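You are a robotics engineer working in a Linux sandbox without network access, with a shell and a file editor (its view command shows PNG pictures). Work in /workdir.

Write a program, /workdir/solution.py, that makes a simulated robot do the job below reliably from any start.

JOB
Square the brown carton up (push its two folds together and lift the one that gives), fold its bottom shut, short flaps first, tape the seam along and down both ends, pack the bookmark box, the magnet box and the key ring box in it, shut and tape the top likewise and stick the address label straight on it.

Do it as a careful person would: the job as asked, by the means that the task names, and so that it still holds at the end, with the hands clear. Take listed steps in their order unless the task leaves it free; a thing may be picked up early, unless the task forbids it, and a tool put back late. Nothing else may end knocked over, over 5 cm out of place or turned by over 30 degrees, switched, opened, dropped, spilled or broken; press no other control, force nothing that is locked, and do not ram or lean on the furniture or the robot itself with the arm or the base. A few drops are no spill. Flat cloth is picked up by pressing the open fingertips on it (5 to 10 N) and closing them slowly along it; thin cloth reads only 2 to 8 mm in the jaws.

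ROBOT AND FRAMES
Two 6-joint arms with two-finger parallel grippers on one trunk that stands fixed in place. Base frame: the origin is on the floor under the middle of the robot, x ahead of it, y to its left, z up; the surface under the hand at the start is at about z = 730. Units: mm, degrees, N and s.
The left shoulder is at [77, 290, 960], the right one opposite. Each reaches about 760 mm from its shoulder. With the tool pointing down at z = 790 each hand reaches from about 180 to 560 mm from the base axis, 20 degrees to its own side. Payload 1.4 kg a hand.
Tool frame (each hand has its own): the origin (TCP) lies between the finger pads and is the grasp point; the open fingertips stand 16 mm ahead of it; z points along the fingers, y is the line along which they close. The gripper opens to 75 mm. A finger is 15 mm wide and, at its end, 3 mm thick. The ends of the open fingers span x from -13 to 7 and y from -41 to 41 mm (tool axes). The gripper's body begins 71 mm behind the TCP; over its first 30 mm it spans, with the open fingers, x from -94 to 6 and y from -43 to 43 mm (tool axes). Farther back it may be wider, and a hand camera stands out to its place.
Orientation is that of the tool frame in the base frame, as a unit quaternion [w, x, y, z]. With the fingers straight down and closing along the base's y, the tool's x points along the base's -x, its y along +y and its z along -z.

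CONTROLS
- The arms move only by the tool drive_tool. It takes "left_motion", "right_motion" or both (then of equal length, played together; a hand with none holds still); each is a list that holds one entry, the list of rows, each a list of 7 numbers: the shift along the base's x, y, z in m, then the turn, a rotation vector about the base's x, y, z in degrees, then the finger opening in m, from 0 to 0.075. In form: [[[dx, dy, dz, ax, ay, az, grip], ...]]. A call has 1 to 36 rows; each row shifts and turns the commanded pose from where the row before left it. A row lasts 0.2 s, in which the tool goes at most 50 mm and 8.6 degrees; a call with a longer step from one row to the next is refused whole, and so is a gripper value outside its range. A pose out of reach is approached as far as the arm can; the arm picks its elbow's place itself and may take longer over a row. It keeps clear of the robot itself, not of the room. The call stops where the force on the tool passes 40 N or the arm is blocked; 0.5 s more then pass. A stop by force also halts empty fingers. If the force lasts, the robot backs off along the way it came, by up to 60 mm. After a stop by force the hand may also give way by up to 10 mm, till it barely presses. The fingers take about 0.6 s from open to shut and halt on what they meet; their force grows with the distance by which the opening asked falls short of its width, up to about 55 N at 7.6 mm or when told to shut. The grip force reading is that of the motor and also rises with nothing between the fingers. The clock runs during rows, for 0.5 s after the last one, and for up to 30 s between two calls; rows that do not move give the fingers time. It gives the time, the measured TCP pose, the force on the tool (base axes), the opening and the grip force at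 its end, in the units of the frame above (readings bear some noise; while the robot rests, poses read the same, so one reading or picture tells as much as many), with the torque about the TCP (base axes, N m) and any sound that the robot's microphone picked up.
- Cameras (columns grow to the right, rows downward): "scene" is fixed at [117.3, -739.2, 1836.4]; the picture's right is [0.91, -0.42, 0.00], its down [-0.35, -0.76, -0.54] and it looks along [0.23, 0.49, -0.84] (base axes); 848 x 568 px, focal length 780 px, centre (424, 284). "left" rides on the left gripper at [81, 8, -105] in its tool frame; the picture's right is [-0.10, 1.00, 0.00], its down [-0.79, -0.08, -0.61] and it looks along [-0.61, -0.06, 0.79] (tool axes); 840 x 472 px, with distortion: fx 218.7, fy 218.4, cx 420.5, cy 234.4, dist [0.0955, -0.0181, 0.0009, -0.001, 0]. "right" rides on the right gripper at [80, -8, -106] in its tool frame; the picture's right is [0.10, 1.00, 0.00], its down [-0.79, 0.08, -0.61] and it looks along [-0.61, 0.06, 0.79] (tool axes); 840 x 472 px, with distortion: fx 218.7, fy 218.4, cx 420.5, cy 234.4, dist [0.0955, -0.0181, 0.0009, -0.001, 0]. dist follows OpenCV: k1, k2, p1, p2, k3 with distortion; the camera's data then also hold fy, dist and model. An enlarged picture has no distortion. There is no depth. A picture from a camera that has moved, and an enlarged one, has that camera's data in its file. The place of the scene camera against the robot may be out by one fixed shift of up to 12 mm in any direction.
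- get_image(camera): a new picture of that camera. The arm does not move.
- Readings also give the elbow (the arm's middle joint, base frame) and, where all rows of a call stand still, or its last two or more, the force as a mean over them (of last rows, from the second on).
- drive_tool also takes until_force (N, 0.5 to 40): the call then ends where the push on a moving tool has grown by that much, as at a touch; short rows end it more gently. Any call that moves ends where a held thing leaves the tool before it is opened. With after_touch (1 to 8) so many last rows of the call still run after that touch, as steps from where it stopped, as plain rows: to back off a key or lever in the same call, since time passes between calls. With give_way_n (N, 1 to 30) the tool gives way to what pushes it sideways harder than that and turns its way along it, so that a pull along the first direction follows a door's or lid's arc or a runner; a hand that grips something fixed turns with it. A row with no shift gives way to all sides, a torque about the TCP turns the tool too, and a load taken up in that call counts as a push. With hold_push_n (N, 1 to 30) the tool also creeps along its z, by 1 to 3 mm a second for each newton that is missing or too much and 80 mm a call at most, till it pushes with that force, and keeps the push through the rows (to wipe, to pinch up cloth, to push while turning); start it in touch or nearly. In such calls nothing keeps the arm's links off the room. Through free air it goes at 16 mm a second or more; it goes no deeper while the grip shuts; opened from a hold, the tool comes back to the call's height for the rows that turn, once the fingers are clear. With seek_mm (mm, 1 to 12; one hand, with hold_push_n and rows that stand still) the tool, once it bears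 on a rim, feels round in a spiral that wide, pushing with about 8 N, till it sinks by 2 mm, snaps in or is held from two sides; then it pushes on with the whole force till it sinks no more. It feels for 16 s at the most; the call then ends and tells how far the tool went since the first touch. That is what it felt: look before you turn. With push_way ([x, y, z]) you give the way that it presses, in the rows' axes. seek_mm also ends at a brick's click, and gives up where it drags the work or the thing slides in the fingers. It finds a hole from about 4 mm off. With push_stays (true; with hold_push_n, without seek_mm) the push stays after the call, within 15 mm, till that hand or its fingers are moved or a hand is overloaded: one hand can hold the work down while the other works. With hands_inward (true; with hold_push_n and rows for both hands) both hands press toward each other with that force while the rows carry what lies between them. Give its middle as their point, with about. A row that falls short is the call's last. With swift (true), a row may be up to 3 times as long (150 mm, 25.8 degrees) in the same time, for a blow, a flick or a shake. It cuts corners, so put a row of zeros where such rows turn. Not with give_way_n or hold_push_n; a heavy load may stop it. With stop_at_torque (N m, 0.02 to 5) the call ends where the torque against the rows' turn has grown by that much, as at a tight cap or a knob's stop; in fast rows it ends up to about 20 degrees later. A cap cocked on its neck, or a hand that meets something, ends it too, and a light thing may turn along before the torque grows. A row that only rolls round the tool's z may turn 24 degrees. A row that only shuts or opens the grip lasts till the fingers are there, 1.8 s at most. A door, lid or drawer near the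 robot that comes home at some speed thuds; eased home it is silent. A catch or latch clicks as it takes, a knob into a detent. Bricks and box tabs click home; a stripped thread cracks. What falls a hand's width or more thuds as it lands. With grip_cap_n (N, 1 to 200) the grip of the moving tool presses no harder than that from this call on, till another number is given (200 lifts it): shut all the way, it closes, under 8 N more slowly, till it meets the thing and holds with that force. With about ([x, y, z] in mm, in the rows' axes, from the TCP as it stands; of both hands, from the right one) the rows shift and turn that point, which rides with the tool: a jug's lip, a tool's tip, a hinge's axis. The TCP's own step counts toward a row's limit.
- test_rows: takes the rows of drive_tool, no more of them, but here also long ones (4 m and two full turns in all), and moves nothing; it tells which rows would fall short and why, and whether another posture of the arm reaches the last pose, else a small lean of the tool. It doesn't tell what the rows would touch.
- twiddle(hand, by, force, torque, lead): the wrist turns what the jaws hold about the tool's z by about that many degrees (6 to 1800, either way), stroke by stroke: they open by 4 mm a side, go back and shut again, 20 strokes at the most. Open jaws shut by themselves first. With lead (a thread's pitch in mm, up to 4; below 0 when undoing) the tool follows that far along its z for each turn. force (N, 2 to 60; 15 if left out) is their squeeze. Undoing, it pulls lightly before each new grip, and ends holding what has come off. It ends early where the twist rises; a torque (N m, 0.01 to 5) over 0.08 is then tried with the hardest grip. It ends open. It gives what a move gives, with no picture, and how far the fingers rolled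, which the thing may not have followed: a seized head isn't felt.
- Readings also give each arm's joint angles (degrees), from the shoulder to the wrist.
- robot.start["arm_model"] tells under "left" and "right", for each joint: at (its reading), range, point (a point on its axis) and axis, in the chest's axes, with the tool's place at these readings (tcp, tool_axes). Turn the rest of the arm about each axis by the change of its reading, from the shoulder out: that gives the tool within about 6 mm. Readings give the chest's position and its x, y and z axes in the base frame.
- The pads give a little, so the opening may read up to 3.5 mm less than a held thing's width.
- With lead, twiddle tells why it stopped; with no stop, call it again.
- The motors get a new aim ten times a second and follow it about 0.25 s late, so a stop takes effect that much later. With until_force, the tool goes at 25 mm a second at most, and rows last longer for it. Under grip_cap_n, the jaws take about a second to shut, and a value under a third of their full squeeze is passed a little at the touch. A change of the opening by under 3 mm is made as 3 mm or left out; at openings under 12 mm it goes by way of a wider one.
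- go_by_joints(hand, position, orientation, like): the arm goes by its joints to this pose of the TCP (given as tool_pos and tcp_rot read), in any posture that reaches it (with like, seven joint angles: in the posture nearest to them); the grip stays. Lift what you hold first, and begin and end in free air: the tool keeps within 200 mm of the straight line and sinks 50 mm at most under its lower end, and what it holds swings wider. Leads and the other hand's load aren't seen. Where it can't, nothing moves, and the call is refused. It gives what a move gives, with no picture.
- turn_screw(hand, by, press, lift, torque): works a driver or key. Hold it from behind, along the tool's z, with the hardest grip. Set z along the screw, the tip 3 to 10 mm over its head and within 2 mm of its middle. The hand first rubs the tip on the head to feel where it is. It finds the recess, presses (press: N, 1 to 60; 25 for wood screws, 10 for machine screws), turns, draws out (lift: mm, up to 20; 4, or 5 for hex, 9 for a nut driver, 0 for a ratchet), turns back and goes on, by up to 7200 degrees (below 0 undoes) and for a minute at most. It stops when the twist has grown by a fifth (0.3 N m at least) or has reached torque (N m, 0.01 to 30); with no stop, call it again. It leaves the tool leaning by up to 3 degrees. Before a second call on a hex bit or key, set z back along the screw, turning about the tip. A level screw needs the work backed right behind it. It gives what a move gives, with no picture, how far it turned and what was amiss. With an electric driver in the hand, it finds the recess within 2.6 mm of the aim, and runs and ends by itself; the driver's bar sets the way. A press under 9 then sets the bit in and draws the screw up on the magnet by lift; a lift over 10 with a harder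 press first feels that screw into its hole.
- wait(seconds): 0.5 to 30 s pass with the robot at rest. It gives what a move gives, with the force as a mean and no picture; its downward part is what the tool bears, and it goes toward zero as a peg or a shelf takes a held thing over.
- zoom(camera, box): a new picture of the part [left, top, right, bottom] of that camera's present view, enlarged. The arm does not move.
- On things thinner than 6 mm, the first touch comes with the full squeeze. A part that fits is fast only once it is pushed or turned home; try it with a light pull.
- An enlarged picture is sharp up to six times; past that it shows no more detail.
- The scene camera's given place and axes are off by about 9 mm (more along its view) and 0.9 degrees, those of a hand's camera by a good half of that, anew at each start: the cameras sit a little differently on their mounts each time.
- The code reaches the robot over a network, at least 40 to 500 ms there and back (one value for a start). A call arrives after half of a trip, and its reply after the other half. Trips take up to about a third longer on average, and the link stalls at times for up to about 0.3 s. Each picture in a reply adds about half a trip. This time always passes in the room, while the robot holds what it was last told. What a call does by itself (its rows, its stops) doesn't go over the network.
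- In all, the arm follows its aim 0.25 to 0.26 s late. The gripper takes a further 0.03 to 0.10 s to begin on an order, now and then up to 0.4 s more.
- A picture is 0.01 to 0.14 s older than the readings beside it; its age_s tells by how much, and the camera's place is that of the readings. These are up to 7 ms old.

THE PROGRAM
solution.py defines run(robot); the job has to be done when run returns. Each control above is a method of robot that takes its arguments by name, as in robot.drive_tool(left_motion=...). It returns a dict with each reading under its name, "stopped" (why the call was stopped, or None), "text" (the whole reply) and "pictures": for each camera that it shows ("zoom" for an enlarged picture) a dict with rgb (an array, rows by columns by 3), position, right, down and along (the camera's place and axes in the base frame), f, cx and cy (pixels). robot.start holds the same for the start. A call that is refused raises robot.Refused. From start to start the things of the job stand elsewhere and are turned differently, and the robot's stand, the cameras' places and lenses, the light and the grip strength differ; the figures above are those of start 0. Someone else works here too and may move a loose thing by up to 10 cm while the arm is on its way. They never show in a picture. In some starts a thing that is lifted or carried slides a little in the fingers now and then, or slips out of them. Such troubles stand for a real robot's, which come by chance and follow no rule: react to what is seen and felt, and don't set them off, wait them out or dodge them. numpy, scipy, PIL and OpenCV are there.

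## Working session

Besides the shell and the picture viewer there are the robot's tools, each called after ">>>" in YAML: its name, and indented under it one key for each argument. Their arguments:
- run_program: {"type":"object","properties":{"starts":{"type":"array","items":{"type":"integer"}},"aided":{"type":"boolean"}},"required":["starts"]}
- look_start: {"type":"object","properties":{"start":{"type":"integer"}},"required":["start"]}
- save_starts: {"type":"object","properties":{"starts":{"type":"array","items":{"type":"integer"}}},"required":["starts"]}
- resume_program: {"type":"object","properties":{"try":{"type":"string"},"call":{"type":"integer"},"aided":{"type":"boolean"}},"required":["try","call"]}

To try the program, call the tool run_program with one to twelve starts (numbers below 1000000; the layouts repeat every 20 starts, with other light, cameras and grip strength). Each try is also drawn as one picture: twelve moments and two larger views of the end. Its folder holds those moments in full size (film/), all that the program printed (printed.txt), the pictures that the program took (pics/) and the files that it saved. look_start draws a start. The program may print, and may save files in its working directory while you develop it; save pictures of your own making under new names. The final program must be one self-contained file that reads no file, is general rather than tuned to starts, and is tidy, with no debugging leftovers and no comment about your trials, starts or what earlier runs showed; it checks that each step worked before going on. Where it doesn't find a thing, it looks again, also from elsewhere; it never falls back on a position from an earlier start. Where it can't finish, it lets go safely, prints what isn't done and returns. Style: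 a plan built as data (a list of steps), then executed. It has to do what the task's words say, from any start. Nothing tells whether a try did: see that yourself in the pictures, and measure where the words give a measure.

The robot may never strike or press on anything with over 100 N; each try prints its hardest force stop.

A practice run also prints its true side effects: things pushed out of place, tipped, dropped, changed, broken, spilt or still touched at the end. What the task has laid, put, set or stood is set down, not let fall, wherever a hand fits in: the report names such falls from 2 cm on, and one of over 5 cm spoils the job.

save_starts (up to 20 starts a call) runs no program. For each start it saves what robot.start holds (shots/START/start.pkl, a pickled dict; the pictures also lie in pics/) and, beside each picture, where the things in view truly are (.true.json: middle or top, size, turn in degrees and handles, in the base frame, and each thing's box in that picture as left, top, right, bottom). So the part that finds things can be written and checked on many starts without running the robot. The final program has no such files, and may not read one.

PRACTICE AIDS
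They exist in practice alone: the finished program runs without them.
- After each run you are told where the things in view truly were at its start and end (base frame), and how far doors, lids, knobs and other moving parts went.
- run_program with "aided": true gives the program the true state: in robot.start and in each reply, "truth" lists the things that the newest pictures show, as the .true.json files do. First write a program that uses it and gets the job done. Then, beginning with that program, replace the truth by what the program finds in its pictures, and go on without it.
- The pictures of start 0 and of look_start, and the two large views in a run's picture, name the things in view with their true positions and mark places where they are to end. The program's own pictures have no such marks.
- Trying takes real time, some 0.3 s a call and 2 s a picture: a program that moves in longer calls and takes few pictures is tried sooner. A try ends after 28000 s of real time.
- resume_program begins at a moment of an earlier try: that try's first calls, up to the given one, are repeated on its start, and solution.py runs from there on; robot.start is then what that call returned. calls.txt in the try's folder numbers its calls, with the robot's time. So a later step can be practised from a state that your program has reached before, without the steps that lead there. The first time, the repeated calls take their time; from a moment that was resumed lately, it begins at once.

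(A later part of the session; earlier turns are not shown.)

View /workdir/runs/085_start2/film.png

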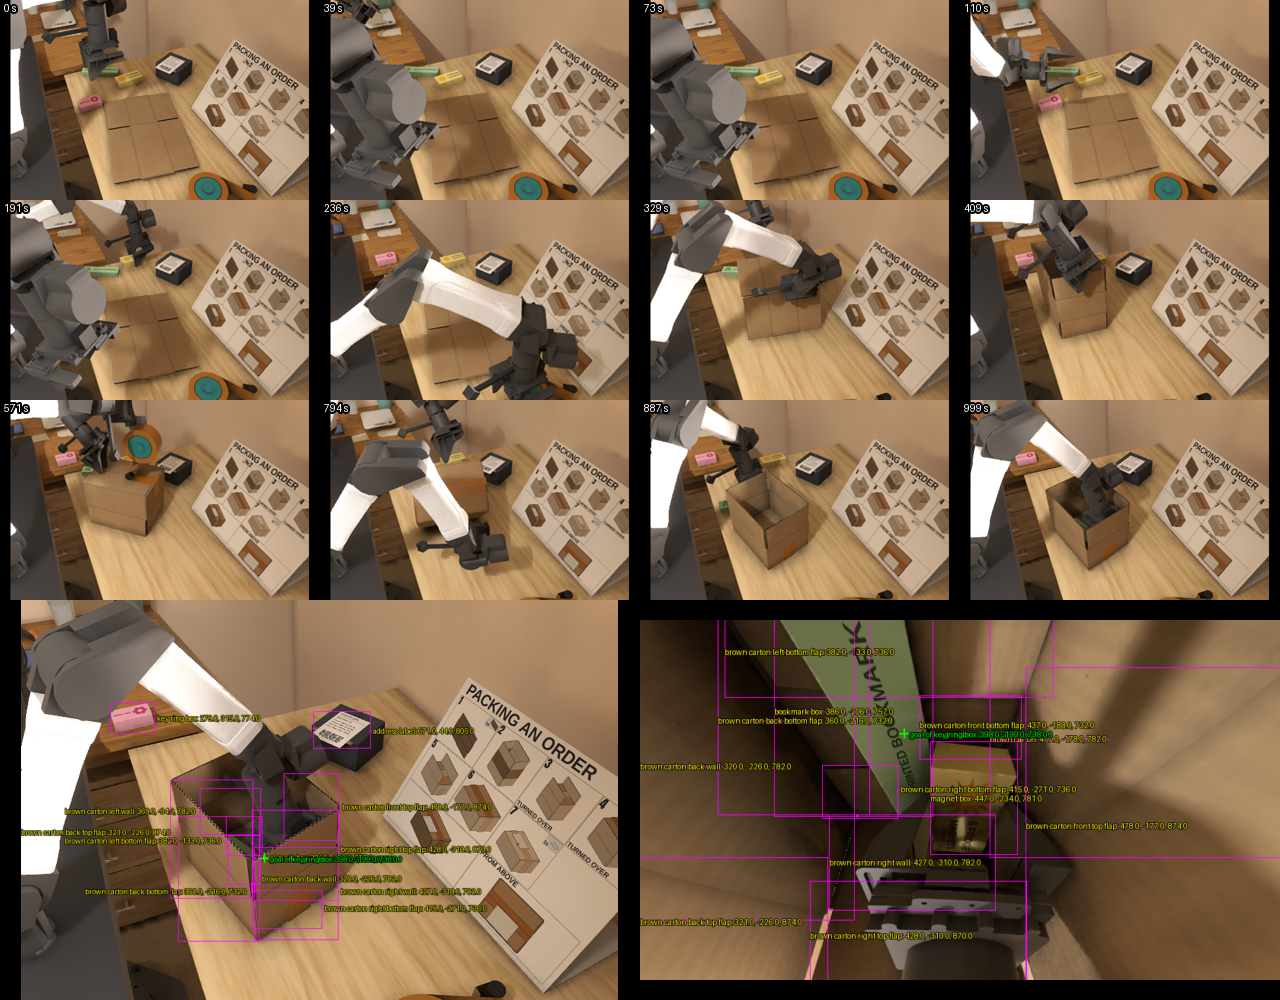

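```bash
cd /workdir/dev && cat ../fin/l_pack.py && ./T 085_start2 13 && ./T 085_start2 14
```

```text
# ---------------------------------------------------------------- packing

Berth = namedtuple("Berth", "across along end")
Berth.__doc__ = "A box's place on the carton's floor, and the end of the carton that the fingers lean to."
BERTHS = {"bookmark box": Berth(-37, 0, 1), "magnet box": Berth(32, -48, -1), "key ring box": Berth(32, 60, 1)}
CARTON_FLOOR = -47


def packing_grasp(name):
    """The box is held off its middle, so that the gripper stays in the middle of the carton."""
    berth = BERTHS[name]
    return Grasp(15, 27 - berth.along * berth.end, 0, 0)


def berthed(carton, name, up=0, lean=0):
    """A box in its berth, or above it and nearer the carton's middle."""
    berth, size = BERTHS[name], BOXES[name][0]
    across = berth.across * np.interp(up, (30, 100), (1, 0.4))
    rotation = carton.rotation @ ry(-lean * np.sign(berth.across)) @ rz(90 * berth.end)
    return Box(carton.at(across, berth.along, CARTON_FLOOR + size[2] / 2 + size[1] / 2 * cos_sin(lean)[1] + up), rotation, size)


def facing_right_hand(box):
    """The box, seen so that its x points away from the right shoulder."""
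    return box.placed(box.centre, wrap(box.yaw, heading(box.centre - SHOULDER[RIGHT]), 180))


def handing_ease(job, name, box, floor):
    box = facing_right_hand(box)
    least = grasp_ease(job, RIGHT, name, box, packing_grasp(name), floor)
    return min(least, job.rig.ease([{RIGHT: box_aim(box, packing_grasp(name)).up(130)}], [name], floor))


def hand_over(job, name):
    """Has the left hand lay a box where the right hand can take it, unless it lies there."""
    if handing_ease(job, name, job.things[name], 8) > 8:
        return
    spots = nearest_first(both_ways(25, 3), both_ways(20, 3), (0, 25, 50))
    places = (job.things[name].laid(job.things["table"], vec(350 + x, y, 0), yaw) for x, y, yaw in spots)
    places = list(itertools.islice((place for place in places if job.space(place, name) > 22 and handing_ease(job, name, place, 14) > 14), 12))
    move, margin = best_move(job, LEFT, name, [place.placed(place.centre, place.yaw + flip) for place in places for flip in (0, 180)])
    if margin < 2:
        raise Trouble(f"the {name} can't be taken where it lies")
    move_box(job, LEFT, name, *move)


def pack(job, name):
    rig, arm = job.rig, job.rig[RIGHT]
    hand_over(job, name)
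    job.park(LEFT)
    job.things[name] = facing_right_hand(job.things[name])
    pick_box(job, RIGHT, name, packing_grasp(name))
    held = arm.cargo

    def over(up, lean=8):
        return held.aim_for(berthed(job.carton, name, up, lean))

    job.approach(CARTON, {RIGHT: over(200, 0)}, SIDES)
    job.sight_load(RIGHT, [RIGHT])
    held = arm.cargo
    rig.move({RIGHT: over(200, 0)})
    rig.settle(RIGHT)
    rig.move({RIGHT: over(100, 0)}, {RIGHT: over(45)}, speed=12)
    rig.settle(RIGHT)
    rig.move({RIGHT: over(1)}, speed=5)
    job.leave(RIGHT, berthed(job.carton, name))
    opening = held.size[1] + 10
    rig.grip([RIGHT], opening)
    rig.move(*({RIGHT: over(up, lean).gripping(opening)} for up, lean in ((45, 8), (100, 0), (190, 0))), speed=14, loose=True)
    if not job.glance(name, [RIGHT], spans={"x": 14, "y": 14}):
        raise Trouble(f"the {name} is not to be seen in the carton")
    del job.things[name]


def bring_before(job):
    """Sets the packed carton before the robot."""
    carry(job, folding_place(job))
== 13 pack the bookmark box
  see bookmark p95 m0.90/576 [406,198,742] y-27 err[1,-3,0] -0.3 
#466 pick_box/m L[409,196,771] F[-1,0,1] g60 
#467 pick_box/m L[408,197,731] F[0,0,3] g60 
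#470 pick_box/g L[409,198,734] F[1,0,1] g41 
#471 pick_box/m L[409,197,788] F[0,0,-1] g41 
#472 move_box/t L[353,-2,785] F[-1,1,-1] g41 
#473 set_down/m L[352,0,745] F[0,0,0] g41 
#474 set_down/m L[353,1,737] F[-1,0,1] g41 
#475 set_down/m L[353,0,733] F[-2,1,6] g41 
#476 set_down/g L[353,0,731] F[-2,1,2] g60 
#477 set_down/m L[354,1,806] F[0,0,-1] g60 
#478 move_box/g L[353,1,807] F[1,-2,0] g75 
  see bookmark p96 m0.89/540 [352,0,742] y0 err[2,-2,0] 0.1 
  see bookmark p97 m0.93/480 [349,0,742] y-0 err[-1,-2,0] -0.3 
#483 pick_box/m R[377,-2,772] F[0,0,1] g60 
#486 pick_box/m R[374,1,735] F[0,0,0] g60 
#489 pick_box/g R[379,1,735] F[1,0,0] g41 
#490 pick_box/m R[378,1,789] F[0,-1,-1] g41 
  see carton p98 m0.94/880 [399,-201,783] y15 err[1,0,1]~1 sh93 fl[1,0,-4,-3] 
  load bookmark p99 shift[-5.1, 1.5, 2.3] turn[1.0, -0.4, 0.3] err[-2, 0, -1] -0.4
#494 pack/m R[374,-184,941] F[1,0,0] g41 
#497 pack/m R[363,-189,787] F[-1,0,0] g41 
#500 pack/m R[387,-177,749] F[0,0,2] g41 c[401,-201,787] w88 b:90,90,90,90 t:0,0,0,0 >> the right forearm leant on something, up to 14 N
#501 pack/g R[387,-177,748] F[0,0,4] g52 c[401,-202,786] w88 b:90,90,90,90 t:0,0,-1,0 >> the right forearm leant on something, up to 14 N
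#502 pack/m R[381,-181,930] F[0,0,-1] g52 c[398,-202,782] w88 b:90,90,90,90 t:0,0,-1,0 >> the right forearm leant on something, up to 14 N
  see bookmark p100 m1.00/444 [379,-211,748] y113 err[-1,-3,-1] -0.4 
== 13 done call 503 cpu 2
== 14 pack the magnet box
  see magnet p101 m0.95/504 [565,220,746] y0 err[0,-2,0] -0.8 
#508 pick_box/m L[569,222,773] F[0,1,1] g75 
#510 pick_box/m L[570,219,734] F[-2,0,1] g75 
#513 pick_box/g L[568,220,734] F[2,0,1] g54 
#514 pick_box/m L[569,220,788] F[-1,0,-2] g54 
#515 move_box/t L[355,5,789] F[0,-2,-1] g54 
#516 set_down/m L[356,2,748] F[0,0,-1] g54 
#517 set_down/m L[353,1,740] F[0,0,-1] g54 
#518 set_down/m L[352,0,734] F[-1,-1,-1] g54 
#519 set_down/g L[353,0,734] F[1,0,0] g73 
#520 set_down/m L[354,0,808] F[0,0,-1] g73 
#521 move_box/g L[354,0,808] F[0,0,0] g73 
  see magnet p102 m0.98/504 [352,1,746] y0 err[0,-2,0] -0.6 
  see magnet p103 m0.98/516 [353,1,746] y0 err[1,-2,0] -0.8 
#529 pick_box/m R[334,-1,774] F[0,0,1] g75 
#532 pick_box/m R[332,0,733] F[0,0,1] g75 
#533 pick_box/g R[332,1,733] F[0,1,4] g54 
#534 pick_box/m R[334,0,785] F[1,0,-2] g54 
  see carton p104 m0.93/1360 [397,-203,783] y15 err[-1,-1,1]~1 sh93 fl[-3,0,0,-1] 
  load magnet p105 shift[-0.1, 1.0, -0.7] turn[-0.2, -0.6, -0.3] err[-1, -4, 0] -0.5
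#538 pack/m R[417,-228,937] F[2,1,0] g54 
#541 pack/m R[433,-222,791] F[0,0,0] g54 
#543 pack/m R[443,-219,765] F[1,-1,6] g54 c[398,-202,782] w88 b:90,90,90,90 t:0,0,-3,0 >> stops so far: 1, the hardest at 40 N  9: the force on the to
PRINT Trying to pack the magnet box:  9: the force on the tool passed its limit at 40 N (the readings are from after the stop).
#544 free_hands:2874 c[398,-202,782] w88 b:90,90,90,90 t:0,0,-2,0 >> stops so far: 1, the hardest at 40 N
PRINT Trying to pack the magnet box: no free way for the right hand.
#545 free_hands:2874  >> stops so far: 1, the hardest at 40 N
PRINT Trying to pack the magnet box: no free way for the right hand.
== 14 FAILED call 545 cpu 4
```

```bash
cd /workdir/dev && cat ../fin/b_rig.py
```

```text
# ---------------------------------------------------------------- the arms

NO_PUSH = vec(0, 0, 0)
FINGER = np.array([[x, 1.5 + (16 - z) * 0.13, z, 1.5 + (16 - z) * 0.13] for z in (14, 7, -2, -13, -27, -44, -63)
                   for x in np.linspace(4, -11 - (16 - z) * 0.9, 3 + (16 - z) // 20)])
GRIPPER = np.array([[x, y, -86, 17] for x in (-80, -56, -32, -8) for y in (-29, 0, 29)]
                   + [[-2, y, -68, 12] for y in (-24, 0, 24)]
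                   + [[-44, 0, -122, 34], [0, 0, -118, 14], [30, 0, -118, 14], [58, 0, -116, 14]], float)
TOOL_BALLS, ARM_BALLS = 2 * len(FINGER) + len(GRIPPER) + 1, 16
REACH_PER_DEGREE = vec(9, 9, 6, 4.5, 3.2, 2.2)
PLATE_FRONT, PLATE_Z = 161, (796, 860)  # the plate on which the arms stand
ROBOT_BODY = [spanning((-160, -420, PLATE_Z[0]), (PLATE_FRONT, 420, PLATE_Z[1])), spanning((-80, -45, 850), (10, 45, 1900)),
              spanning((-140, -150, 0), (95, 150, 800)), *(spanning((10, y - 50, 850), (112, y + 50, 980)) for y in (300, -300))]
OWN_BODY = stacked(ROBOT_BODY)


@dataclass(frozen=True)
class Aim:
    """Where a hand is to be, and with what force it is to push there at a point of the tool."""
    tcp: np.ndarray
    rotation: np.ndarray
    grip: float
    push: np.ndarray = field(default_factory=NO_PUSH.copy)
    at: np.ndarray = field(default_factory=TIP.copy)

    @property
    def point(self):
        return self.tcp + self.rotation @ self.at

    def moved(self, shift):
        return replace(self, tcp=self.tcp + shift, push=NO_PUSH)

    def up(self, height):
        return self.moved(height * UP)

    def back(self, length):
        return self.moved(-length * self.rotation[:, 2])

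    def gripping(self, grip):
        return replace(self, grip=grip)

    def pushing(self, force):
        return replace(self, push=np.asarray(force, float))

    def toward(self, other, share):
        def mix(a, b):
            return a + (b - a) * share
        rotation = spin(turn_of(other.rotation @ self.rotation.T) * share) @ self.rotation
        return Aim(mix(self.tcp, other.tcp), rotation, other.grip, mix(self.push, other.push), mix(self.at, other.at))


def tip_at(point, rotation, grip=0.0, at=TIP):
    return Aim(point - rotation @ at, rotation, grip, at=at)


def balls(hand, links, grip, cargo=None):
    """The bulk of an arm, as rows of x, y, z and radius."""
    finger = FINGER + (0, grip / 2, 0, 0)
    tool = [finger, finger * (1, -1, 1, 1), GRIPPER, [[84, 8 * SIDE[hand], -110, 22]]]
    tool = np.vstack(tool if cargo is None else tool + [cargo.bulk])
    tool[:, :3] = tool[:, :3] @ links.rotation.T + links.tcp
    _, shoulder, elbow, forearm_end, wrist, _ = links.points
    along, motor = links.frames[2][:, 0], links.frames[3][:, 2]
    arm = [(*wrist, 35), (*(wrist + 56 * motor), 38), (*((wrist + forearm_end) / 2 + 20 * motor), 32), (*elbow, 58)]
    arm += [(*(forearm_end - d * along), 38 if d in (0, 240) else 34) for d in range(0, 241, 40)]
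    arm += [(*(shoulder + (elbow - shoulder) * share), 42) for share in (0, 0.2, 0.4, 0.6, 0.8)]
    return np.vstack([tool, arm])


def apart(a, b):
    return (cdist(a[:, :3], b[:, :3]) - a[:, 3:] - b[:, 3]).min()


class Arm:
    """One arm: its model, what it was last told, and what it holds."""

    def __init__(self, hand, start):
        picture = start["pictures"][hand]
        self.hand, self.reading = hand, start
        tcp, rotation = self.sent = self.read_pose()
        facing = axes(np.array(picture["along"]), np.array(picture["right"]))
        self.model = ArmModel(hand, rotation.T @ (picture["position"] - tcp), rotation.T @ facing)
        self.trim = np.zeros(6)
        self.cargo = None  # what it holds, in the tool frame
        self.aim = Aim(tcp, rotation, 75.0)
        self.aim = self.here()

    def read(self, name):
        return self.reading[f"{self.hand}_{name}"]

    def read_pose(self):
        w, x, y, z = self.read("tcp_rot")
        return vec(*self.read("tool_pos")), Rotation.from_quat([x, y, z, w]).as_matrix()

    def read_joints(self):
        return vec(*self.read("joint angles"))[[0, 1, 3, 4, 5, 6]]

    def loaded_joints(self):
        """The joints as read, less what the links bend under the load and the push."""
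        q = self.read_joints()
        return q - self.model.flex * self.torques(q, self.aim)

    def joints(self):
        q = self.loaded_joints()
        return q + self.model.error(q)

    def pose(self, q=None):
        return self.model.links(self.joints() if q is None else q)[3:]

    def here(self):
        """The aim that asks for nothing but the present pose."""
        return Aim(*self.pose(), self.aim.grip, at=self.aim.at)

    def gap(self):
        return self.read("finger_gap")

    def bulk(self, q=None, grip=None):
        links = self.model.links(self.joints() if q is None else q)
        return balls(self.hand, links, self.gap() if grip is None else grip, self.cargo)

    def room(self, q, grip, own, solids):
        """The distance of the arm's bulk from the solids, and from the robot's body as the robot itself reckons it."""
        least = (gaps(own[:-5, :3], solids) - own[:-5, 3]).min()
        if (gaps(own[:-5, :3], OWN_BODY) - own[:-5, 3]).min() > 50:
            return least
        read = balls(self.hand, chain(self.hand, q - self.model.error(q)), grip)[:-5]
        return min(least, (gaps(read[:, :3], OWN_BODY) - read[:, 3]).min() - 2)

    def solve(self, aim):
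        """True joint angles for an aim, and how many degrees they stay off the limits."""
        q, margin = self.model.inverse(aim.tcp, aim.rotation)
        if q is None:
            return None, margin
        q_read = q - self.model.offsets
        return q, min((q_read - LIMITS[:, 0]).min(), (LIMITS[:, 1] - q_read).min(), q[2] - 18)

    def torques(self, q, aim):
        """What the joints have to bear for the load and the push."""
        links = self.model.links(q)
        torque = joint_torques(links, aim.point, aim.push)
        if self.cargo is not None:
            torque += joint_torques(links, self.cargo.carried(aim).at(*self.cargo.balance), self.cargo.weight * UP)
        return torque

    def command(self, aim):
        """The pose to ask for, so that the hand truly gets to the aim."""
        q, margin = self.solve(aim)
        if margin < -4:
            raise Trouble(f"the {self.hand} hand can't reach {aim.tcp.round()}")
        give = self.torques(q, aim) * (np.degrees(1 / STIFFNESS) + self.model.flex)
        return forward(self.hand, q - self.model.error(q) + self.trim + give)

    def correct(self, share, blocked=NO_PUSH):
        """Trims the command by a share of what the hand is off, except along a blocked direction."""
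        aim = self.aim.moved(blocked * np.dot(self.here().point - self.aim.point, blocked))
        wanted = self.solve(aim)[0]
        if wanted is not None:
            self.trim = self.trim + share * (wanted - self.joints())


class Rig:
    """Moves the arms in true coordinates, round the things that stand in the room."""

    def __init__(self, robot):
        self.robot = robot
        self.arms = {hand: Arm(hand, robot.start) for hand in HANDS}
        self.things = {}
        self.heard = []
        self.random = np.random.default_rng(0)

    def __getitem__(self, hand):
        return self.arms[hand]

    def solids(self, *without, extra=()):
        standing = [b for name, thing in self.things.items() if name not in without for b in thing.blocks()]
        return stacked(ROBOT_BODY + standing + list(extra))

    def take_reading(self, reply):
        for arm in self.arms.values():
            arm.reading = {name: value for name, value in reply.items() if name.startswith(arm.hand + "_")}
        self.heard += re.findall(r"[a-z]+", " ".join(re.findall(r"heard: (.*)", reply["text"])))

    # -- straight moves

    def send(self, tracks, **options):
        """Plays equally long lists of aims. Gives the reason for a stop, if any."""
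        poses = {hand: [self[hand].sent] + [self[hand].command(aim) for aim in track] for hand, track in tracks.items()}
        count = len(next(iter(tracks.values())))
        plan = []
        for i in range(count):
            ends = {hand: (Aim(*poses[hand][i], 0), Aim(*poses[hand][i + 1], tracks[hand][i].grip)) for hand in tracks}
            parts = max(rows_between(a, b, 49, 8.5) for a, b in ends.values())
            plan += [(i, {hand: a.toward(b, (k + 1) / parts) for hand, (a, b) in ends.items()}) for k in range(parts)]
        for first in range(0, len(plan), 36):
            batch = plan[first:first + 36]
            lines = {hand: [Aim(*self[hand].sent, 0)] + [row[hand] for _, row in batch] for hand in tracks}
            motions = {f"{hand}_motion": [[row_of(a, b) for a, b in zip(line, line[1:])]]
                       for hand, line in lines.items()}
            reply = self.robot.drive_tool(**motions, **options)
            self.take_reading(reply)
            stop = reply["stopped"] or next((line for line in reply["text"].splitlines() if "out of reach" in line), None)
            for hand, line in lines.items():
                self.book(self[hand], line, tracks[hand][batch[-1][0]], stop)
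            if stop:
                return stop
        return None

    @staticmethod
    def book(arm, line, aim, stop):
        """Notes where a call has left the commanded pose."""
        if not stop:
            arm.sent, arm.aim = (line[-1].tcp, line[-1].rotation), aim
            return
        arm.sent = arm.read_pose()
        if "on the row's line" in stop:
            spots = [a.toward(b, share) for a, b in zip(line, line[1:]) for share in np.linspace(0, 1, 11)]
            nearest = min(spots, key=lambda spot: norm(spot.tcp - arm.sent[0]))
            arm.sent = nearest.tcp, nearest.rotation
        arm.aim = aim
        arm.aim = arm.here()

    def move(self, *steps, speed=25, turn=7, touch=None, loose=False, **options):
        """Goes straight through the steps, each a dict of aims by hand; speed and turn are per row.

        With touch (N) it ends at a touch and tells whether there was one. With loose, it goes on
        when something that lay between the fingers leaves them.
        """
        latest = {hand: self[hand].aim for step in steps for hand in step}
        tracks = {hand: [] for hand in latest}
        for step in steps:
            goal = {**latest, **step}
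            count = max(rows_between(latest[hand], goal[hand], speed, turn) for hand in goal)
            for hand in goal:
                tracks[hand] += [latest[hand].toward(goal[hand], (i + 1) / count) for i in range(count)]
            latest = goal
        if touch:
            options["until_force"] = touch
        stop = self.send(tracks, **options)
        while stop and loose and "left the tool" in stop:
            done = int(np.argmin(sum(cdist([self[hand].aim.tcp], [aim.tcp for aim in track])[0]
                                     for hand, track in tracks.items())))
            done = min(done + 1, len(next(iter(tracks.values()))) - 1)
            tracks = {hand: track[done:] for hand, track in tracks.items()}
            stop = self.send(tracks, **options)
        if stop and not (touch and "as much as was asked" in stop):
            raise Trouble(stop.split(";")[0])
        return bool(stop)

    def grip(self, hands, opening, force=200):
        """Opens or shuts the fingers where they are."""
        step = {hand: self[hand].aim.gripping(opening) for hand in hands}
        self.move(step, loose=True, grip_cap_n=force)

    def settle(self, *hands):
        """Makes up for friction in the joints, until the hands are at their aims."""
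        for _ in range(2):
            off = [hand for hand in hands if rows_between(self[hand].here(), self[hand].aim, 1.2, 0.7) > 1]
            if not off:
                return
            for hand in off:
                self[hand].correct(0.85)
            self.move({hand: self[hand].aim for hand in off})

    def feel_down(self, hand, depth, force=4):
        """Lowers the hand to a touch and gives the aim there."""
        if not self.move({hand: self[hand].aim.up(-depth)}, speed=4, touch=force):
            raise Trouble(f"the {hand} hand found nothing under it")
        return self[hand].aim

    # -- moves through free air

    def clearance(self, hand, q, grip, solids, other):
        own = self[hand].bulk(q, grip)
        return min(self[hand].room(q, grip, own, solids), apart(own, other))

    def ease(self, moments, without=(), floor=-math.inf):
        """The least margin over some moments, in mm to anything; a degree to a joint's limit counts as 3.

        A moment is a dict of aims by hand. Under "at" it may have a thing that the fingertips work on:
        to that and to the table, the fingers may come the nearer the nearer their tips are. Under
        "cargo" it may have what the hands hold, by hand.
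        """
        least, solved = math.inf, []
        for moment in moments:
            joints = {}
            for hand in moment.keys() & HANDS:
                joints[hand], margin = self[hand].solve(moment[hand])
                least = min(least, 3 * margin if margin > 0 else margin - 200)
                if least <= floor or joints[hand] is None:
                    return least
            solved.append((moment, joints))
        solids, table = self.solids("table", *without), self.things["table"].blocks()
        for moment, joints in solved:
            worked, bulks = stacked(table + (moment["at"].blocks() if "at" in moment else [])), []
            for hand, q in joints.items():
                aim = moment[hand]
                own = balls(hand, self[hand].model.links(q), aim.grip, moment.get("cargo", {}).get(hand))
                depth = np.linalg.norm(((own[:, :3] - aim.tcp) @ aim.rotation - TIP)[:, ::2], axis=1)
                depth[TOOL_BALLS:len(own) - ARM_BALLS] = 0
                close = (gaps(own[:, :3], worked).min(0) - own[:, 3]) * np.maximum(1, 90 / np.maximum(depth, 1))
                least = min(least, close[depth > 26].min(), self[hand].room(q, aim.grip, own, solids))
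                bulks.append(own)
            if len(bulks) > 1:
                least = min(least, apart(*bulks))
            if least <= floor:
                break
        return least

    def route(self, hand, goal, solids, other, distance, room=28.0):
        """Joint angles of a way that keeps clear of everything and ends at that distance from the other arm, or None."""
        arm = self[hand]
        low, high = LIMITS.T + arm.model.offsets + [[1], [-1]]
        first, (last, margin) = np.clip(arm.joints(), low, high), arm.solve(goal)
        grip = max(goal.grip, arm.gap())
        if margin < -1 or apart(arm.bulk(last, grip), other) < distance:
            return None
        ends = [(q, self.clearance(hand, q, grip, solids, other) - 3) for q in (first, last)]

        def free(a, b):
            count = math.ceil(span(a, b) / 18)
            for i in self.random.permutation(count):
                q = a + (b - a) * (i + 1) / count
                needed = min(room, *(least + 0.08 * span(q, end) for end, least in ends))
                if self.clearance(hand, q, grip, solids, other) < needed:
                    return False
            return True

        def sample(spread):
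            q = first + (last - first) * self.random.random() + spread * (self.random.normal(size=6) * 20 - (0, 12, 0, 0, 0, 0))
            return np.clip(q, np.maximum(low, (-95, -60, 25, -88, 2, -118)), np.minimum(high, (100, 90, 165, 88, 178, 118)))

        return connect(first, last, free, sample)

    def travel(self, goals, without=(), speed=42):
        """Takes the hands to their goals through free air, one after the other."""
        solids = self.solids(*without)
        for order in itertools.permutations(goals):
            bulks, routes = {hand: self[hand].bulk() for hand in HANDS}, {}
            for hand in order:
                routes[hand] = self.route(hand, goals[hand], solids, bulks[OTHER[hand]], 0 if hand == order[-1] else 30)
                if routes[hand] is None:
                    break
                bulks[hand] = self[hand].bulk(routes[hand][-1], goals[hand].grip)
            else:
                for hand, route in routes.items():
                    self.follow(hand, route, goals[hand], speed)
                return
        raise Blocked(f"no free way for the {' and '.join(goals)} hand")

    def follow(self, hand, route, goal, speed):
        arm, track = self[hand], []
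        for a, b in zip(route, route[1:]):
            spots = [Aim(*arm.pose(a + (b - a) * share), goal.grip) for share in np.linspace(0, 1, 9)]
            count = math.ceil(sum(max(norm(u.tcp - v.tcp) / speed, norm(turn_of(u.rotation @ v.rotation.T)) * 5.4 / speed)
                                  for u, v in zip(spots, spots[1:])) + 1e-6)
            track += [Aim(*arm.pose(a + (b - a) * (i + 1) / count), goal.grip) for i in range(count)]
            track.append(track[-1])
        track[-1] = goal
        arm.trim = np.zeros(6)
        stop = self.send({hand: track})
        if stop:
            raise Trouble(stop.split(";")[0])
        if arm.cargo is None and rows_between(Aim(*arm.sent, 0), Aim(*arm.read_pose(), 0), 3, 1.5) > 1:
            arm.sent = arm.read_pose()
            self.move({hand: goal})


def rows_between(a, b, speed, turn):
    angle = norm(turn_of(b.rotation @ a.rotation.T))
    return max(1, math.ceil(max(norm(b.tcp - a.tcp) / speed, angle / turn) - 1e-6))


def row_of(a, b):
    return [*((b.tcp - a.tcp) / 1000).tolist(), *turn_of(b.rotation @ a.rotation.T).tolist(), float(b.grip) / 1000]


def span(a, b):
    """Roughly how far an arm sweeps between two sets of joint angles (mm)."""
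    return norm((a - b) * REACH_PER_DEGREE)


def connect(first, last, free, sample, tries=500):
    """Grows a tree of free moves from each end until they meet, then cuts the corners."""
    if free(first, last):
        return [first, last]
    trees = [[first]], [[last]]

    def nearest(tree, q):
        return min(tree, key=lambda branch: span(branch[-1], q))

    for attempt in range(tries):
        side, q = attempt % 2, sample(min(2.0, 0.4 + attempt / 100))
        branch = nearest(trees[side], q)
        q = branch[-1] + (q - branch[-1]) * min(1, (120 if attempt % 4 > 1 else 400) / max(span(q, branch[-1]), 1))
        if not free(branch[-1], q):
            continue
        trees[side].append(branch + [q])
        rest = nearest(trees[1 - side], q)
        if free(q, rest[-1]):
            way = branch + [q] + rest[::-1]
            way, short, i = way[::-1] if side else way, [first], 0
            while i < len(way) - 1:
                i = next(j for j in range(len(way) - 1, i, -1) if j == i + 1 or free(way[i], way[j]))
                short.append(way[i])
            return short
    return None
```

```bash
cd /workdir/dev && cat ../fin/f_job.py ../fin/g_clear.py
```

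```text
# ---------------------------------------------------------------- the job's state, and looking at it

CARTON, GUN, FEEDER = "carton", "tape gun", "label feeder"
PARK = {hand: Aim(vec(200, 500 * SIDE[hand], 1040), leaning(50 * SIDE[hand], 20), 75.0) for hand in HANDS}
CLEAR_SIGHT = ry(-9)[:, 2]  # in the tool frame: the middle of what the camera sees past the fingers
GOOD_MATCH = 0.62
Load = namedtuple("Load", "name origin gap")
Load.__doc__ = "What a hand carries: its name, how it lay before, and how far it keeps the fingers apart."


def nearest_first(*offsets):
    """All combinations of the offsets, those from the start of each list first."""
    ranks = sorted(itertools.product(*(range(len(values)) for values in offsets)), key=norm)
    return [tuple(values[k] for values, k in zip(offsets, rank)) for rank in ranks]


def both_ways(step, count):
    return [0] + [sign * step * k for k in range(1, count + 1) for sign in (1, -1)]


def displacement(a, b):
    return float(np.linalg.norm(a.outline - replace(a, centre=b.centre, rotation=b.rotation).outline, axis=1).max())


def choose(options, score, what, enough=25, least=2):
    option, margin = best(options, score, enough)
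    if margin < least:
        raise Trouble(f"there is no room to {what}")
    return option


class Job:
    """What is known of the room, and the means to look at it."""

    def __init__(self, robot):
        self.rig = Rig(robot)
        self.things = self.rig.things
        self.things.update(unknown=Unknown(vec(0, 0, 0), np.eye(3)), table=Table(vec(100, 330, TABLE_Z), np.eye(3)))
        self.tints = self.gun_home = None
        self.last_seen = None  # the carton, as opposed to where it is taken to be
        self.loads, self.lost = {}, set()
        self.holding = False  # whether the left hand keeps the long flaps down

    @property
    def carton(self):
        return self.things[CARTON]

    @carton.setter
    def carton(self, carton):
        self.things[CARTON] = carton

    @contextmanager
    def supposing(self, name, thing):
        """For planning: the room with one thing elsewhere."""
        actual, self.things[name] = self.things[name], thing
        try:
            yield
        finally:
            self.things[name] = actual

    def space(self, thing, *without, overhang=15):
        """How far a thing would be from all others, and from hanging too far over the table's edge."""
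        foot = thing.outline[thing.outline[:, 2] < thing.outline[:, 2].min() + 12]
        return min(gaps(thing.outline, self.rig.solids("table", *without)).min(),
                   overhang + 20 - self.things["table"].overhang(foot))

    def park(self, *hands):
        away = {hand: PARK[hand] for hand in hands if norm(self.rig[hand].aim.tcp - PARK[hand].tcp) > 20}
        self.rig.travel(away)

    def take(self, hand, name, aim, gap):
        """Notes that the hand has shut on a thing, which lies in it as if the hand were at the aim."""
        self.loads[hand] = Load(name, self.things.pop(name), gap)
        self.rig[hand].cargo = self.loads[hand].origin.seen_from(aim)

    def leave(self, hand, place):
        """Notes that the hand's load now lies at that place."""
        self.things[self.loads.pop(hand).name], self.rig[hand].cargo = place, None

    def sight_load(self, hand, cameras):
        """Measures how the load lies in the hand."""
        arm, name = self.rig[hand], self.loads[hand].name
        views, here = [View(self.rig, camera) for camera in cameras], arm.here()
        fit = refine(arm.cargo.carried(here), views, self.screens(name), ("x", "y", "z", "roll", "pitch", "turn"))
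        if fit.match < GOOD_MATCH:
            raise Trouble(f"the {name} can't be made out in the hand")
        arm.cargo = fit.thing.seen_from(here)

    def view_from(self, hand, eye, target):
        """Takes the camera to about the eye, with the target in plain sight."""
        arm, solids, other = self.rig[hand], self.rig.solids(), self.rig[OTHER[hand]].bulk()

        def aims():
            for *shift, roll in nearest_first((0, -50, 50, -100, -160), both_ways(65, 2), (0, -50, 50, 100), both_ways(30, 3)):
                rotation = axes(target - eye - shift, SHOULDER[hand] - eye - 150 * UP) @ rz(roll) @ ry(9)
                yield Aim(eye + shift - rotation @ arm.model.mount_at, rotation, 75.0 if arm.cargo is None else 0.0)

        def score(aim, floor):
            q, margin = arm.solve(aim)
            return 3 * margin if 3 * margin <= max(floor, 0) else min(3 * margin, self.rig.clearance(hand, q, 75, solids, other))

        self.rig.travel({hand: choose(aims(), score, f"look with the {hand} hand", least=8)})
        return View(self.rig, hand)

    def screens(self, name):
        """What may hide a thing from the cameras."""
        held = [self.rig[hand].cargo.carried(self.rig[hand].here()) for hand, load in self.loads.items() if load.name != name]
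        standing = [thing for other, thing in self.things.items() if other not in (name, "unknown", "table")]
        return ROBOT_BODY + [part for thing in standing + held for part in thing.blocks()]

    def search(self, name, views):
        """Looks for a thing in all that the views show, or widely round its last place."""
        others, last = self.screens(name), self.things.get(name)
        if name == CARTON:
            if last is None:
                return find_flat_carton(views, others)
            return find_carton([last] + [self.last_seen] * (self.last_seen.upright != last.upright), views, others)
        near = None if last is None else last.centre
        if name in BOXES:
            floors = [TABLE_Z] if last is None else [TABLE_Z, TABLE_Z + 30][:1 + int(self.things["table"].overhang([near]) > -100)]
            return max((find_box(name, views, self.tints, others, near, floor) for floor in floors), key=worth)
        return (find_gun if name == GUN else find_feeder)(views, self.tints, others, near)

    def accept(self, name, fit, doubt=0.0):
        """Notes a fit if it is good, and tells whether it was."""
        good = fit.match > GOOD_MATCH + doubt and fit.seen > 250
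        if good:
            thing = fit.thing
            if name in BOXES and name in self.things:
                thing = thing.placed(thing.centre, wrap(thing.yaw, self.things[name].yaw, 180))
            self.things[name] = thing
            self.last_seen = thing if name == CARTON else self.last_seen
        return good

    def find(self, name, hand, free=(), spans=None):
        """Goes and looks at a thing, from more and more places until it is found."""
        views = []
        for turn, out, height, doubt in ((0, 170, 300, 0.14), (-50, 200, 280, 0.08), (50, 200, 280, 0.04), (0, 60, 350, 0)):
            target = self.things[name].centre
            away = rz(turn) @ unit(at_height(SHOULDER[hand] - target, 0))
            views.append(self.view_from(hand, target + out * away + height * UP, target))
            close = locate(self.things[name], views, self.screens(name), {**NEARBY, **(spans or {})}, free)
            if self.accept(name, close, doubt) or self.accept(name, self.search(name, views), doubt):
                return
        raise Trouble(f"the {name} can't be found")

    def glance(self, name, hands, free=(), spans=None):
        """Looks at a thing from where the hands are. Tells whether it was seen near its last place."""
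        views = [View(self.rig, hand) for hand in hands]
        return self.accept(name, locate(self.things[name], views, self.screens(name), {**NEARBY, **(spans or {})}, free), 0.05)

    def approach(self, name, goals, free=()):
        """Brings the hands up to a thing and makes sure that it still lies there."""
        goals = {hand: goals[hand] for hand in HANDS if hand in goals}
        before = self.things[name]
        try:
            self.rig.travel(goals)
        except Blocked:
            self.park(*goals)
            self.rig.travel(goals)
        if not self.glance(name, goals, free):
            self.find(name, next(iter(goals)), free)
            if displacement(before, self.things[name]) < 18:
                self.rig.travel(goals)
        if displacement(before, self.things[name]) >= 18:
            raise Moved(f"the {name} has moved")


CALIBRATION_JOINTS = {
    LEFT: ((43, 43, 50, 55, 123, 38), (29, 35, 70, 34, 52, -52), (19, 31, 102, -16, 20, -9),
           (50, 19, 155, -75, 110, 84), (39, 35, 62, 70, 82, -76), (-57, 13, 134, 72, 27, 3),
           (20, 39, 60, 75, 67, 58), (94, 1, 152, -72, 158, -85), (15, -73, 146, 35, 65, 62)),
    RIGHT: ((36, 42, 71, 76, 156, 94), (-35, 14, 153, -53, 30, 42), (-21, 35, 83, 66, 47, 43),
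            (36, 39, 75, 78, 122, -21), (-18, 7, 115, 14, 38, -100), (32, 4, 155, -73, 121, 33),
            (57, 6, 151, -42, 158, -110), (37, 48, 45, 58, 111, 38), (32, -54, 165, -9, 123, 44))}
# Eyes and targets: a first round over the table, and a second for what that missed.
SURVEYS = ({LEFT: (((290, 230, 1090), (340, 170, 730)), ((420, 120, 1100), (580, 80, 760)), ((300, 60, 1090), (330, -30, 730))),
            RIGHT: (((300, -200, 1100), (360, -170, 730)), ((420, -300, 1100), (560, -250, 740)),
                    ((380, -500, 1090), (520, -560, 750)), ((260, -480, 1090), (300, -570, 730)))},
           {LEFT: (((260, 60, 1060), (220, 90, 730)), ((400, 280, 1080), (560, 120, 760)), ((380, -20, 1100), (480, -60, 730))),
            RIGHT: (((260, -330, 1080), (260, -280, 730)), ((380, -120, 1100), (500, -40, 730)), ((330, -640, 1060), (440, -620, 750)))})


def look_round(job, sights, hand):
    views = [job.view_from(hand, vec(*eye), vec(*target)) for eye, target in sights[hand]]
    job.park(hand)
    return views


def survey(job):
    """Calibrates the arms on the table and the leaflet, and finds all things of the job."""
    rig, views, overview = job.rig, [], []
    job.park(*HANDS)
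    for hand in HANDS:
        for joints in CALIBRATION_JOINTS[hand]:
            rig.travel({hand: Aim(*forward(hand, vec(*joints)), 75.0)})
            views.append(View(rig, hand))
        overview += look_round(job, SURVEYS[0], hand)
    views += overview
    leaflet = find_leaflet(views[::2], calibrate(rig, views))
    if leaflet.match < GOOD_MATCH:
        raise Trouble("the leaflet can't be made out")
    job.things["leaflet"], job.tints = leaflet.thing, table_tints(views)
    missing = [FEEDER, *BOXES, GUN, CARTON]
    for sights in (*SURVEYS[1:], None):
        missing = [name for name in missing if not job.accept(name, job.search(name, overview))]
        if missing and sights is None:
            raise Trouble(f"the {' and the '.join(missing)} can't be found")
        if missing:
            overview += [view for hand in HANDS for view in look_round(job, sights, hand)]
    table = find_table(views, job.screens("table"))
    if table.match < GOOD_MATCH:
        raise Trouble("the table's edges can't be made out")
    plate = locate(Plate(vec(0, 0, 0), np.eye(3)), views, [], {"x": 21}, ["z"])
    shift = vec(-plate.thing.centre[0] * (plate.match > GOOD_MATCH), 0, 0)
    job.things["table"] = level(rig, table.thing, views, shift)
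    for name in ("leaflet", FEEDER, *BOXES, GUN, CARTON):
        thing = job.things[name].varied("x", shift[0])
        job.things[name] = refine(thing, views, job.screens(name), ("x", "y", "yaw"), (4, 3, 2, 2)).thing
    del job.things["unknown"]


# ---------------------------------------------------------------- picking things up and making room

WORK_EDGE = 85  # the carton is worked on to the right of this y
GUN_EDGE = -520  # the tape gun waits to the right of this y
GRASP_HEIGHT = 22
LEAN_LIFT = 0.6  # mm per degree, which keeps the lower finger off the table
Grasp = namedtuple("Grasp", "tilt offset flip lean")
Grasp.__doc__ = "How a box is taken across its width: the tool's tilt and place along it, its heading, its lean across it."
BOX_GRASPS = [Grasp(*values, lean) for lean in (0, 12, -12) for values in nearest_first(both_ways(10, 4), (0, 15, -15), (0, 180))]


def box_aim(box, grasp):
    """The open hand round a box."""
    height = box.floor + GRASP_HEIGHT - 0.1 * abs(grasp.tilt) + LEAN_LIFT * abs(grasp.lean)
    rotation = box.rotation @ rx(grasp.lean) @ leaning(grasp.flip, grasp.tilt)
    return Aim(at_height(box.at(grasp.offset, 0, 0), height), rotation, min(75.0, box.size[1] + 18 + 0.5 * abs(grasp.lean)))


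def grasp_ease(job, hand, name, box, grasp, floor):
    aim = box_aim(box, grasp)
    least = job.rig.ease([{hand: aim}, {hand: aim.up(60)}], [name], floor)
    if box.floor < TABLE_Z + 15:
        tips = np.array([aim.point + aim.rotation @ (x, y * (aim.grip / 2 + 3), 0) for x in (-15, 3) for y in (1, -1)])
        least = min(least, gaps(tips, stacked([job.things["table"].desk()])).min())
    return least


def pick_box(job, hand, name, grasp):
    rig = job.rig
    job.approach(name, {hand: box_aim(job.things[name], grasp).up(60).gripping(75.0)})
    box = job.things[name]
    aim = box_aim(box, grasp)
    rig.move({hand: aim.up(38)})
    rig.settle(hand)
    if rig.move({hand: aim}, speed=5, touch=7):
        rig.move({hand: aim.up(60)})
        job.find(name, hand)
        raise Trouble(f"the fingers met something beside the {name}")
    rig.settle(hand)
    rig.grip([hand], 0.0, 14)
    if not -7 < rig[hand].gap() - box.size[1] < 3 + 0.5 * abs(grasp.lean):
        rig.grip([hand], aim.grip)
        rig.move({hand: aim.up(60)})
        raise Trouble(f"the {name} is not between the fingers")
    job.take(hand, name, box_aim(box, grasp._replace(lean=0)).up(LEAN_LIFT * abs(grasp.lean)), box.size[1] - 2)
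    rig.move({hand: rig[hand].aim.up(55)}, speed=12)


def set_down(job, hand, target):
    """Lowers what the hand holds onto the target's place and lets go of it."""
    rig, arm = job.rig, job.rig[hand]
    aim = arm.cargo.aim_for(target)
    rig.move({hand: aim.up(14)}, speed=12)
    arm.correct(0.85, UP)
    rig.move({hand: aim.up(6)}, speed=4)
    rig.move({hand: aim}, speed=3, grip_cap_n=14)
    opening = min(75.0, job.loads[hand].gap + (38 if isinstance(target, Gun) else 20))
    job.leave(hand, target)
    rig.grip([hand], opening)
    rig.move({hand: arm.aim.up(75)}, loose=True)


def put_back(job, hand):
    """Sets the hand's load down where it was taken from."""
    origin = job.loads[hand].origin
    job.rig.travel({hand: job.rig[hand].cargo.aim_for(origin).up(60)}, speed=30)
    set_down(job, hand, origin)


def move_box(job, hand, name, target, grasp):
    rig = job.rig
    job.park(OTHER[hand])
    pick_box(job, hand, name, grasp)
    there = box_aim(target, grasp._replace(lean=0))
    rig.travel({hand: there.up(55).gripping(0.0)}, speed=30)
    set_down(job, hand, target)
    rig.grip([hand], 75.0)
    if not job.glance(name, [hand]):
        job.find(name, hand)


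def best_move(job, hand, name, targets, enough=12):
    """The first of the targets that a box can be moved to with ease: the target and grasp, and the margin."""
    grasps = ((grasp, grasp_ease(job, hand, name, job.things[name], grasp, 2)) for grasp in BOX_GRASPS)
    grasps = list(itertools.islice(((grasp, margin) for grasp, margin in grasps if margin > 2), 30))

    def score(option, floor):
        target, (grasp, margin) = option
        return margin if margin <= floor else min(margin, grasp_ease(job, hand, name, target, grasp._replace(lean=0), floor))

    option, margin = best(itertools.product(targets, grasps), score, min(enough, max([0] + [m for _, m in grasps])))
    return option and (option[0], option[1][0]), margin


def box_places(job, name):
    """Free places for a box left of the work, the most out of the way first."""
    box, table = job.things[name], job.things["table"]
    solids, places = job.rig.solids("table", name), []
    for x, y, yaw in itertools.product(range(30, 400, 15), range(-220, 170, 12), (0, 90, 30, -30)):
        place = box.laid(table, table.at(x, y, 0), yaw)
        local = (place.outline - table.centre) @ table.rotation
        if place.floor > TABLE_Z + 15:
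            safe = local[:, 0].max() < 205 and x < 165 and local[:, 1].min() > 5 and y > 45
        else:
            safe = table.overhang(place.outline) < 12 and gaps(place.outline, stacked([table.desk()])).min() > 12
        jaws = np.array([place.at(k, side * (box.size[1] / 2 + 14), 0) for k in (-15, 15) for side in (1, -1)])
        if (safe and place.outline[:, 1].min() > WORK_EDGE + 15 and place.centre[0] > 215
                and gaps(place.outline, solids).min() > 19 and gaps(jaws, solids).min() > 10):
            places.append((max(-y, y / 2 + 60) + 0.15 * x + 0.2 * abs(yaw), place))
    places = [place for _, place in sorted(places, key=lambda entry: entry[0])][:120]
    return [place.placed(place.centre, place.yaw + flip) for place in places for flip in (0, 180)]


def staging(job, names):
    """Moves that get these boxes out of the way one after the other, or None."""
    before, moves = dict(job.things), []
    for name in names:
        move, margin = best_move(job, LEFT, name, box_places(job, name))
        if margin < 2:
            break
        moves.append((name, *move))
        job.things[name] = move[0]
    job.things.update(before)
    return moves if len(moves) == len(names) else None


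def clearing(job):
    """The fewest moves that make room for the carton."""
    in_the_way = {name for name in BOXES if job.things[name].outline[:, 1].min() < WORK_EDGE}
    for order in (order for count in range(4) for order in itertools.permutations(BOXES, count)):
        moves = staging(job, order) if in_the_way <= set(order) else None
        if moves is not None:
            return moves
    raise Trouble("there is no room to set the boxes aside")


def clear_boxes(job):
    """Sets the boxes that lie in the way of the carton aside, to the left."""
    for name, target, grasp in clearing(job):
        move_box(job, LEFT, name, target, grasp)


# -- the tape gun

def gun_aim(gun, along, tool):
    return Aim(gun.at(along, -17, 0), gun.rotation @ tool, 60.0)


def carrying_grasp(gun, along=-60, tilt=10):
    return gun_aim(gun, along, leaning(0, tilt))


def working_grasp(gun, tilt=18):
    return gun_aim(gun, -38, leaning(0, tilt, 180))


def gun_moments(aim):
    return [{RIGHT: aim}, {RIGHT: aim.up(90)}]


def pick_gun(job, grasp):
    rig = job.rig
    job.find(GUN, RIGHT)
    job.approach(GUN, {RIGHT: grasp(job.things[GUN]).up(90).gripping(75.0)})
    aim = grasp(job.things[GUN])
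    rig.move({RIGHT: aim.up(45)})
    rig.settle(RIGHT)
    if rig.move({RIGHT: aim}, speed=5, touch=7):
        rig.move({RIGHT: aim.up(90)})
        raise Trouble("the fingers met something beside the tape gun's handle")
    rig.settle(RIGHT)
    rig.grip([RIGHT], 0.0)
    if not 17 < rig[RIGHT].gap() < 26:
        rig.grip([RIGHT], aim.grip)
        rig.move({RIGHT: aim.up(90)})
        raise Trouble("the tape gun's handle is not between the fingers")
    job.take(RIGHT, GUN, rig[RIGHT].here(), rig[RIGHT].gap())


def shift_gun(job, target):
    """Carries the gun, just off the table, to another place."""
    rig, gun = job.rig, job.things[GUN]
    grasp = choose(itertools.product((-60, -85, -110), (0, 10, 20, 30, 38, -10)), lambda grasp, floor: rig.ease(
        [moment for place in (gun, target) for moment in gun_moments(carrying_grasp(place, *grasp))], [GUN], floor),
        "move the tape gun", enough=12)
    pick_gun(job, lambda place: carrying_grasp(place, *grasp))
    cargo, lifted = rig[RIGHT].cargo, rig[RIGHT].aim.up(18)
    job.gun_home = job.gun_home or job.loads[RIGHT].origin
    rig.move({RIGHT: lifted}, {RIGHT: cargo.aim_for(target).up(18)}, speed=10, turn=4)
    set_down(job, RIGHT, target)
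    job.find(GUN, RIGHT)
    if displacement(job.things[GUN], target) > 25:
        raise Trouble("the tape gun is not where it was to be set down")


def ready_gun(job):
    """Lays the gun out of the carton's way, turned so that it can be taken for taping."""
    gun = job.things[GUN]

    def score(place, floor):
        moments = gun_moments(carrying_grasp(place)) + gun_moments(working_grasp(place))
        return min(job.rig.ease(moments, [GUN], floor), job.space(place, GUN, overhang=70),
                   GUN_EDGE + 25 - place.outline[:, 1].max())

    spots = itertools.product(range(280, 480, 20), range(-700, -520, 20), (35, 45, 55))
    places = sorted((gun.placed(vec(x, y, 0), yaw) for x, y, yaw in spots), key=lambda place: displacement(gun, place))
    job.park(LEFT)
    shift_gun(job, choose(places, score, "lay the tape gun ready"))


def return_gun(job):
    job.park(LEFT)
    shift_gun(job, job.things[GUN].placed(job.gun_home.centre, job.gun_home.yaw))
```

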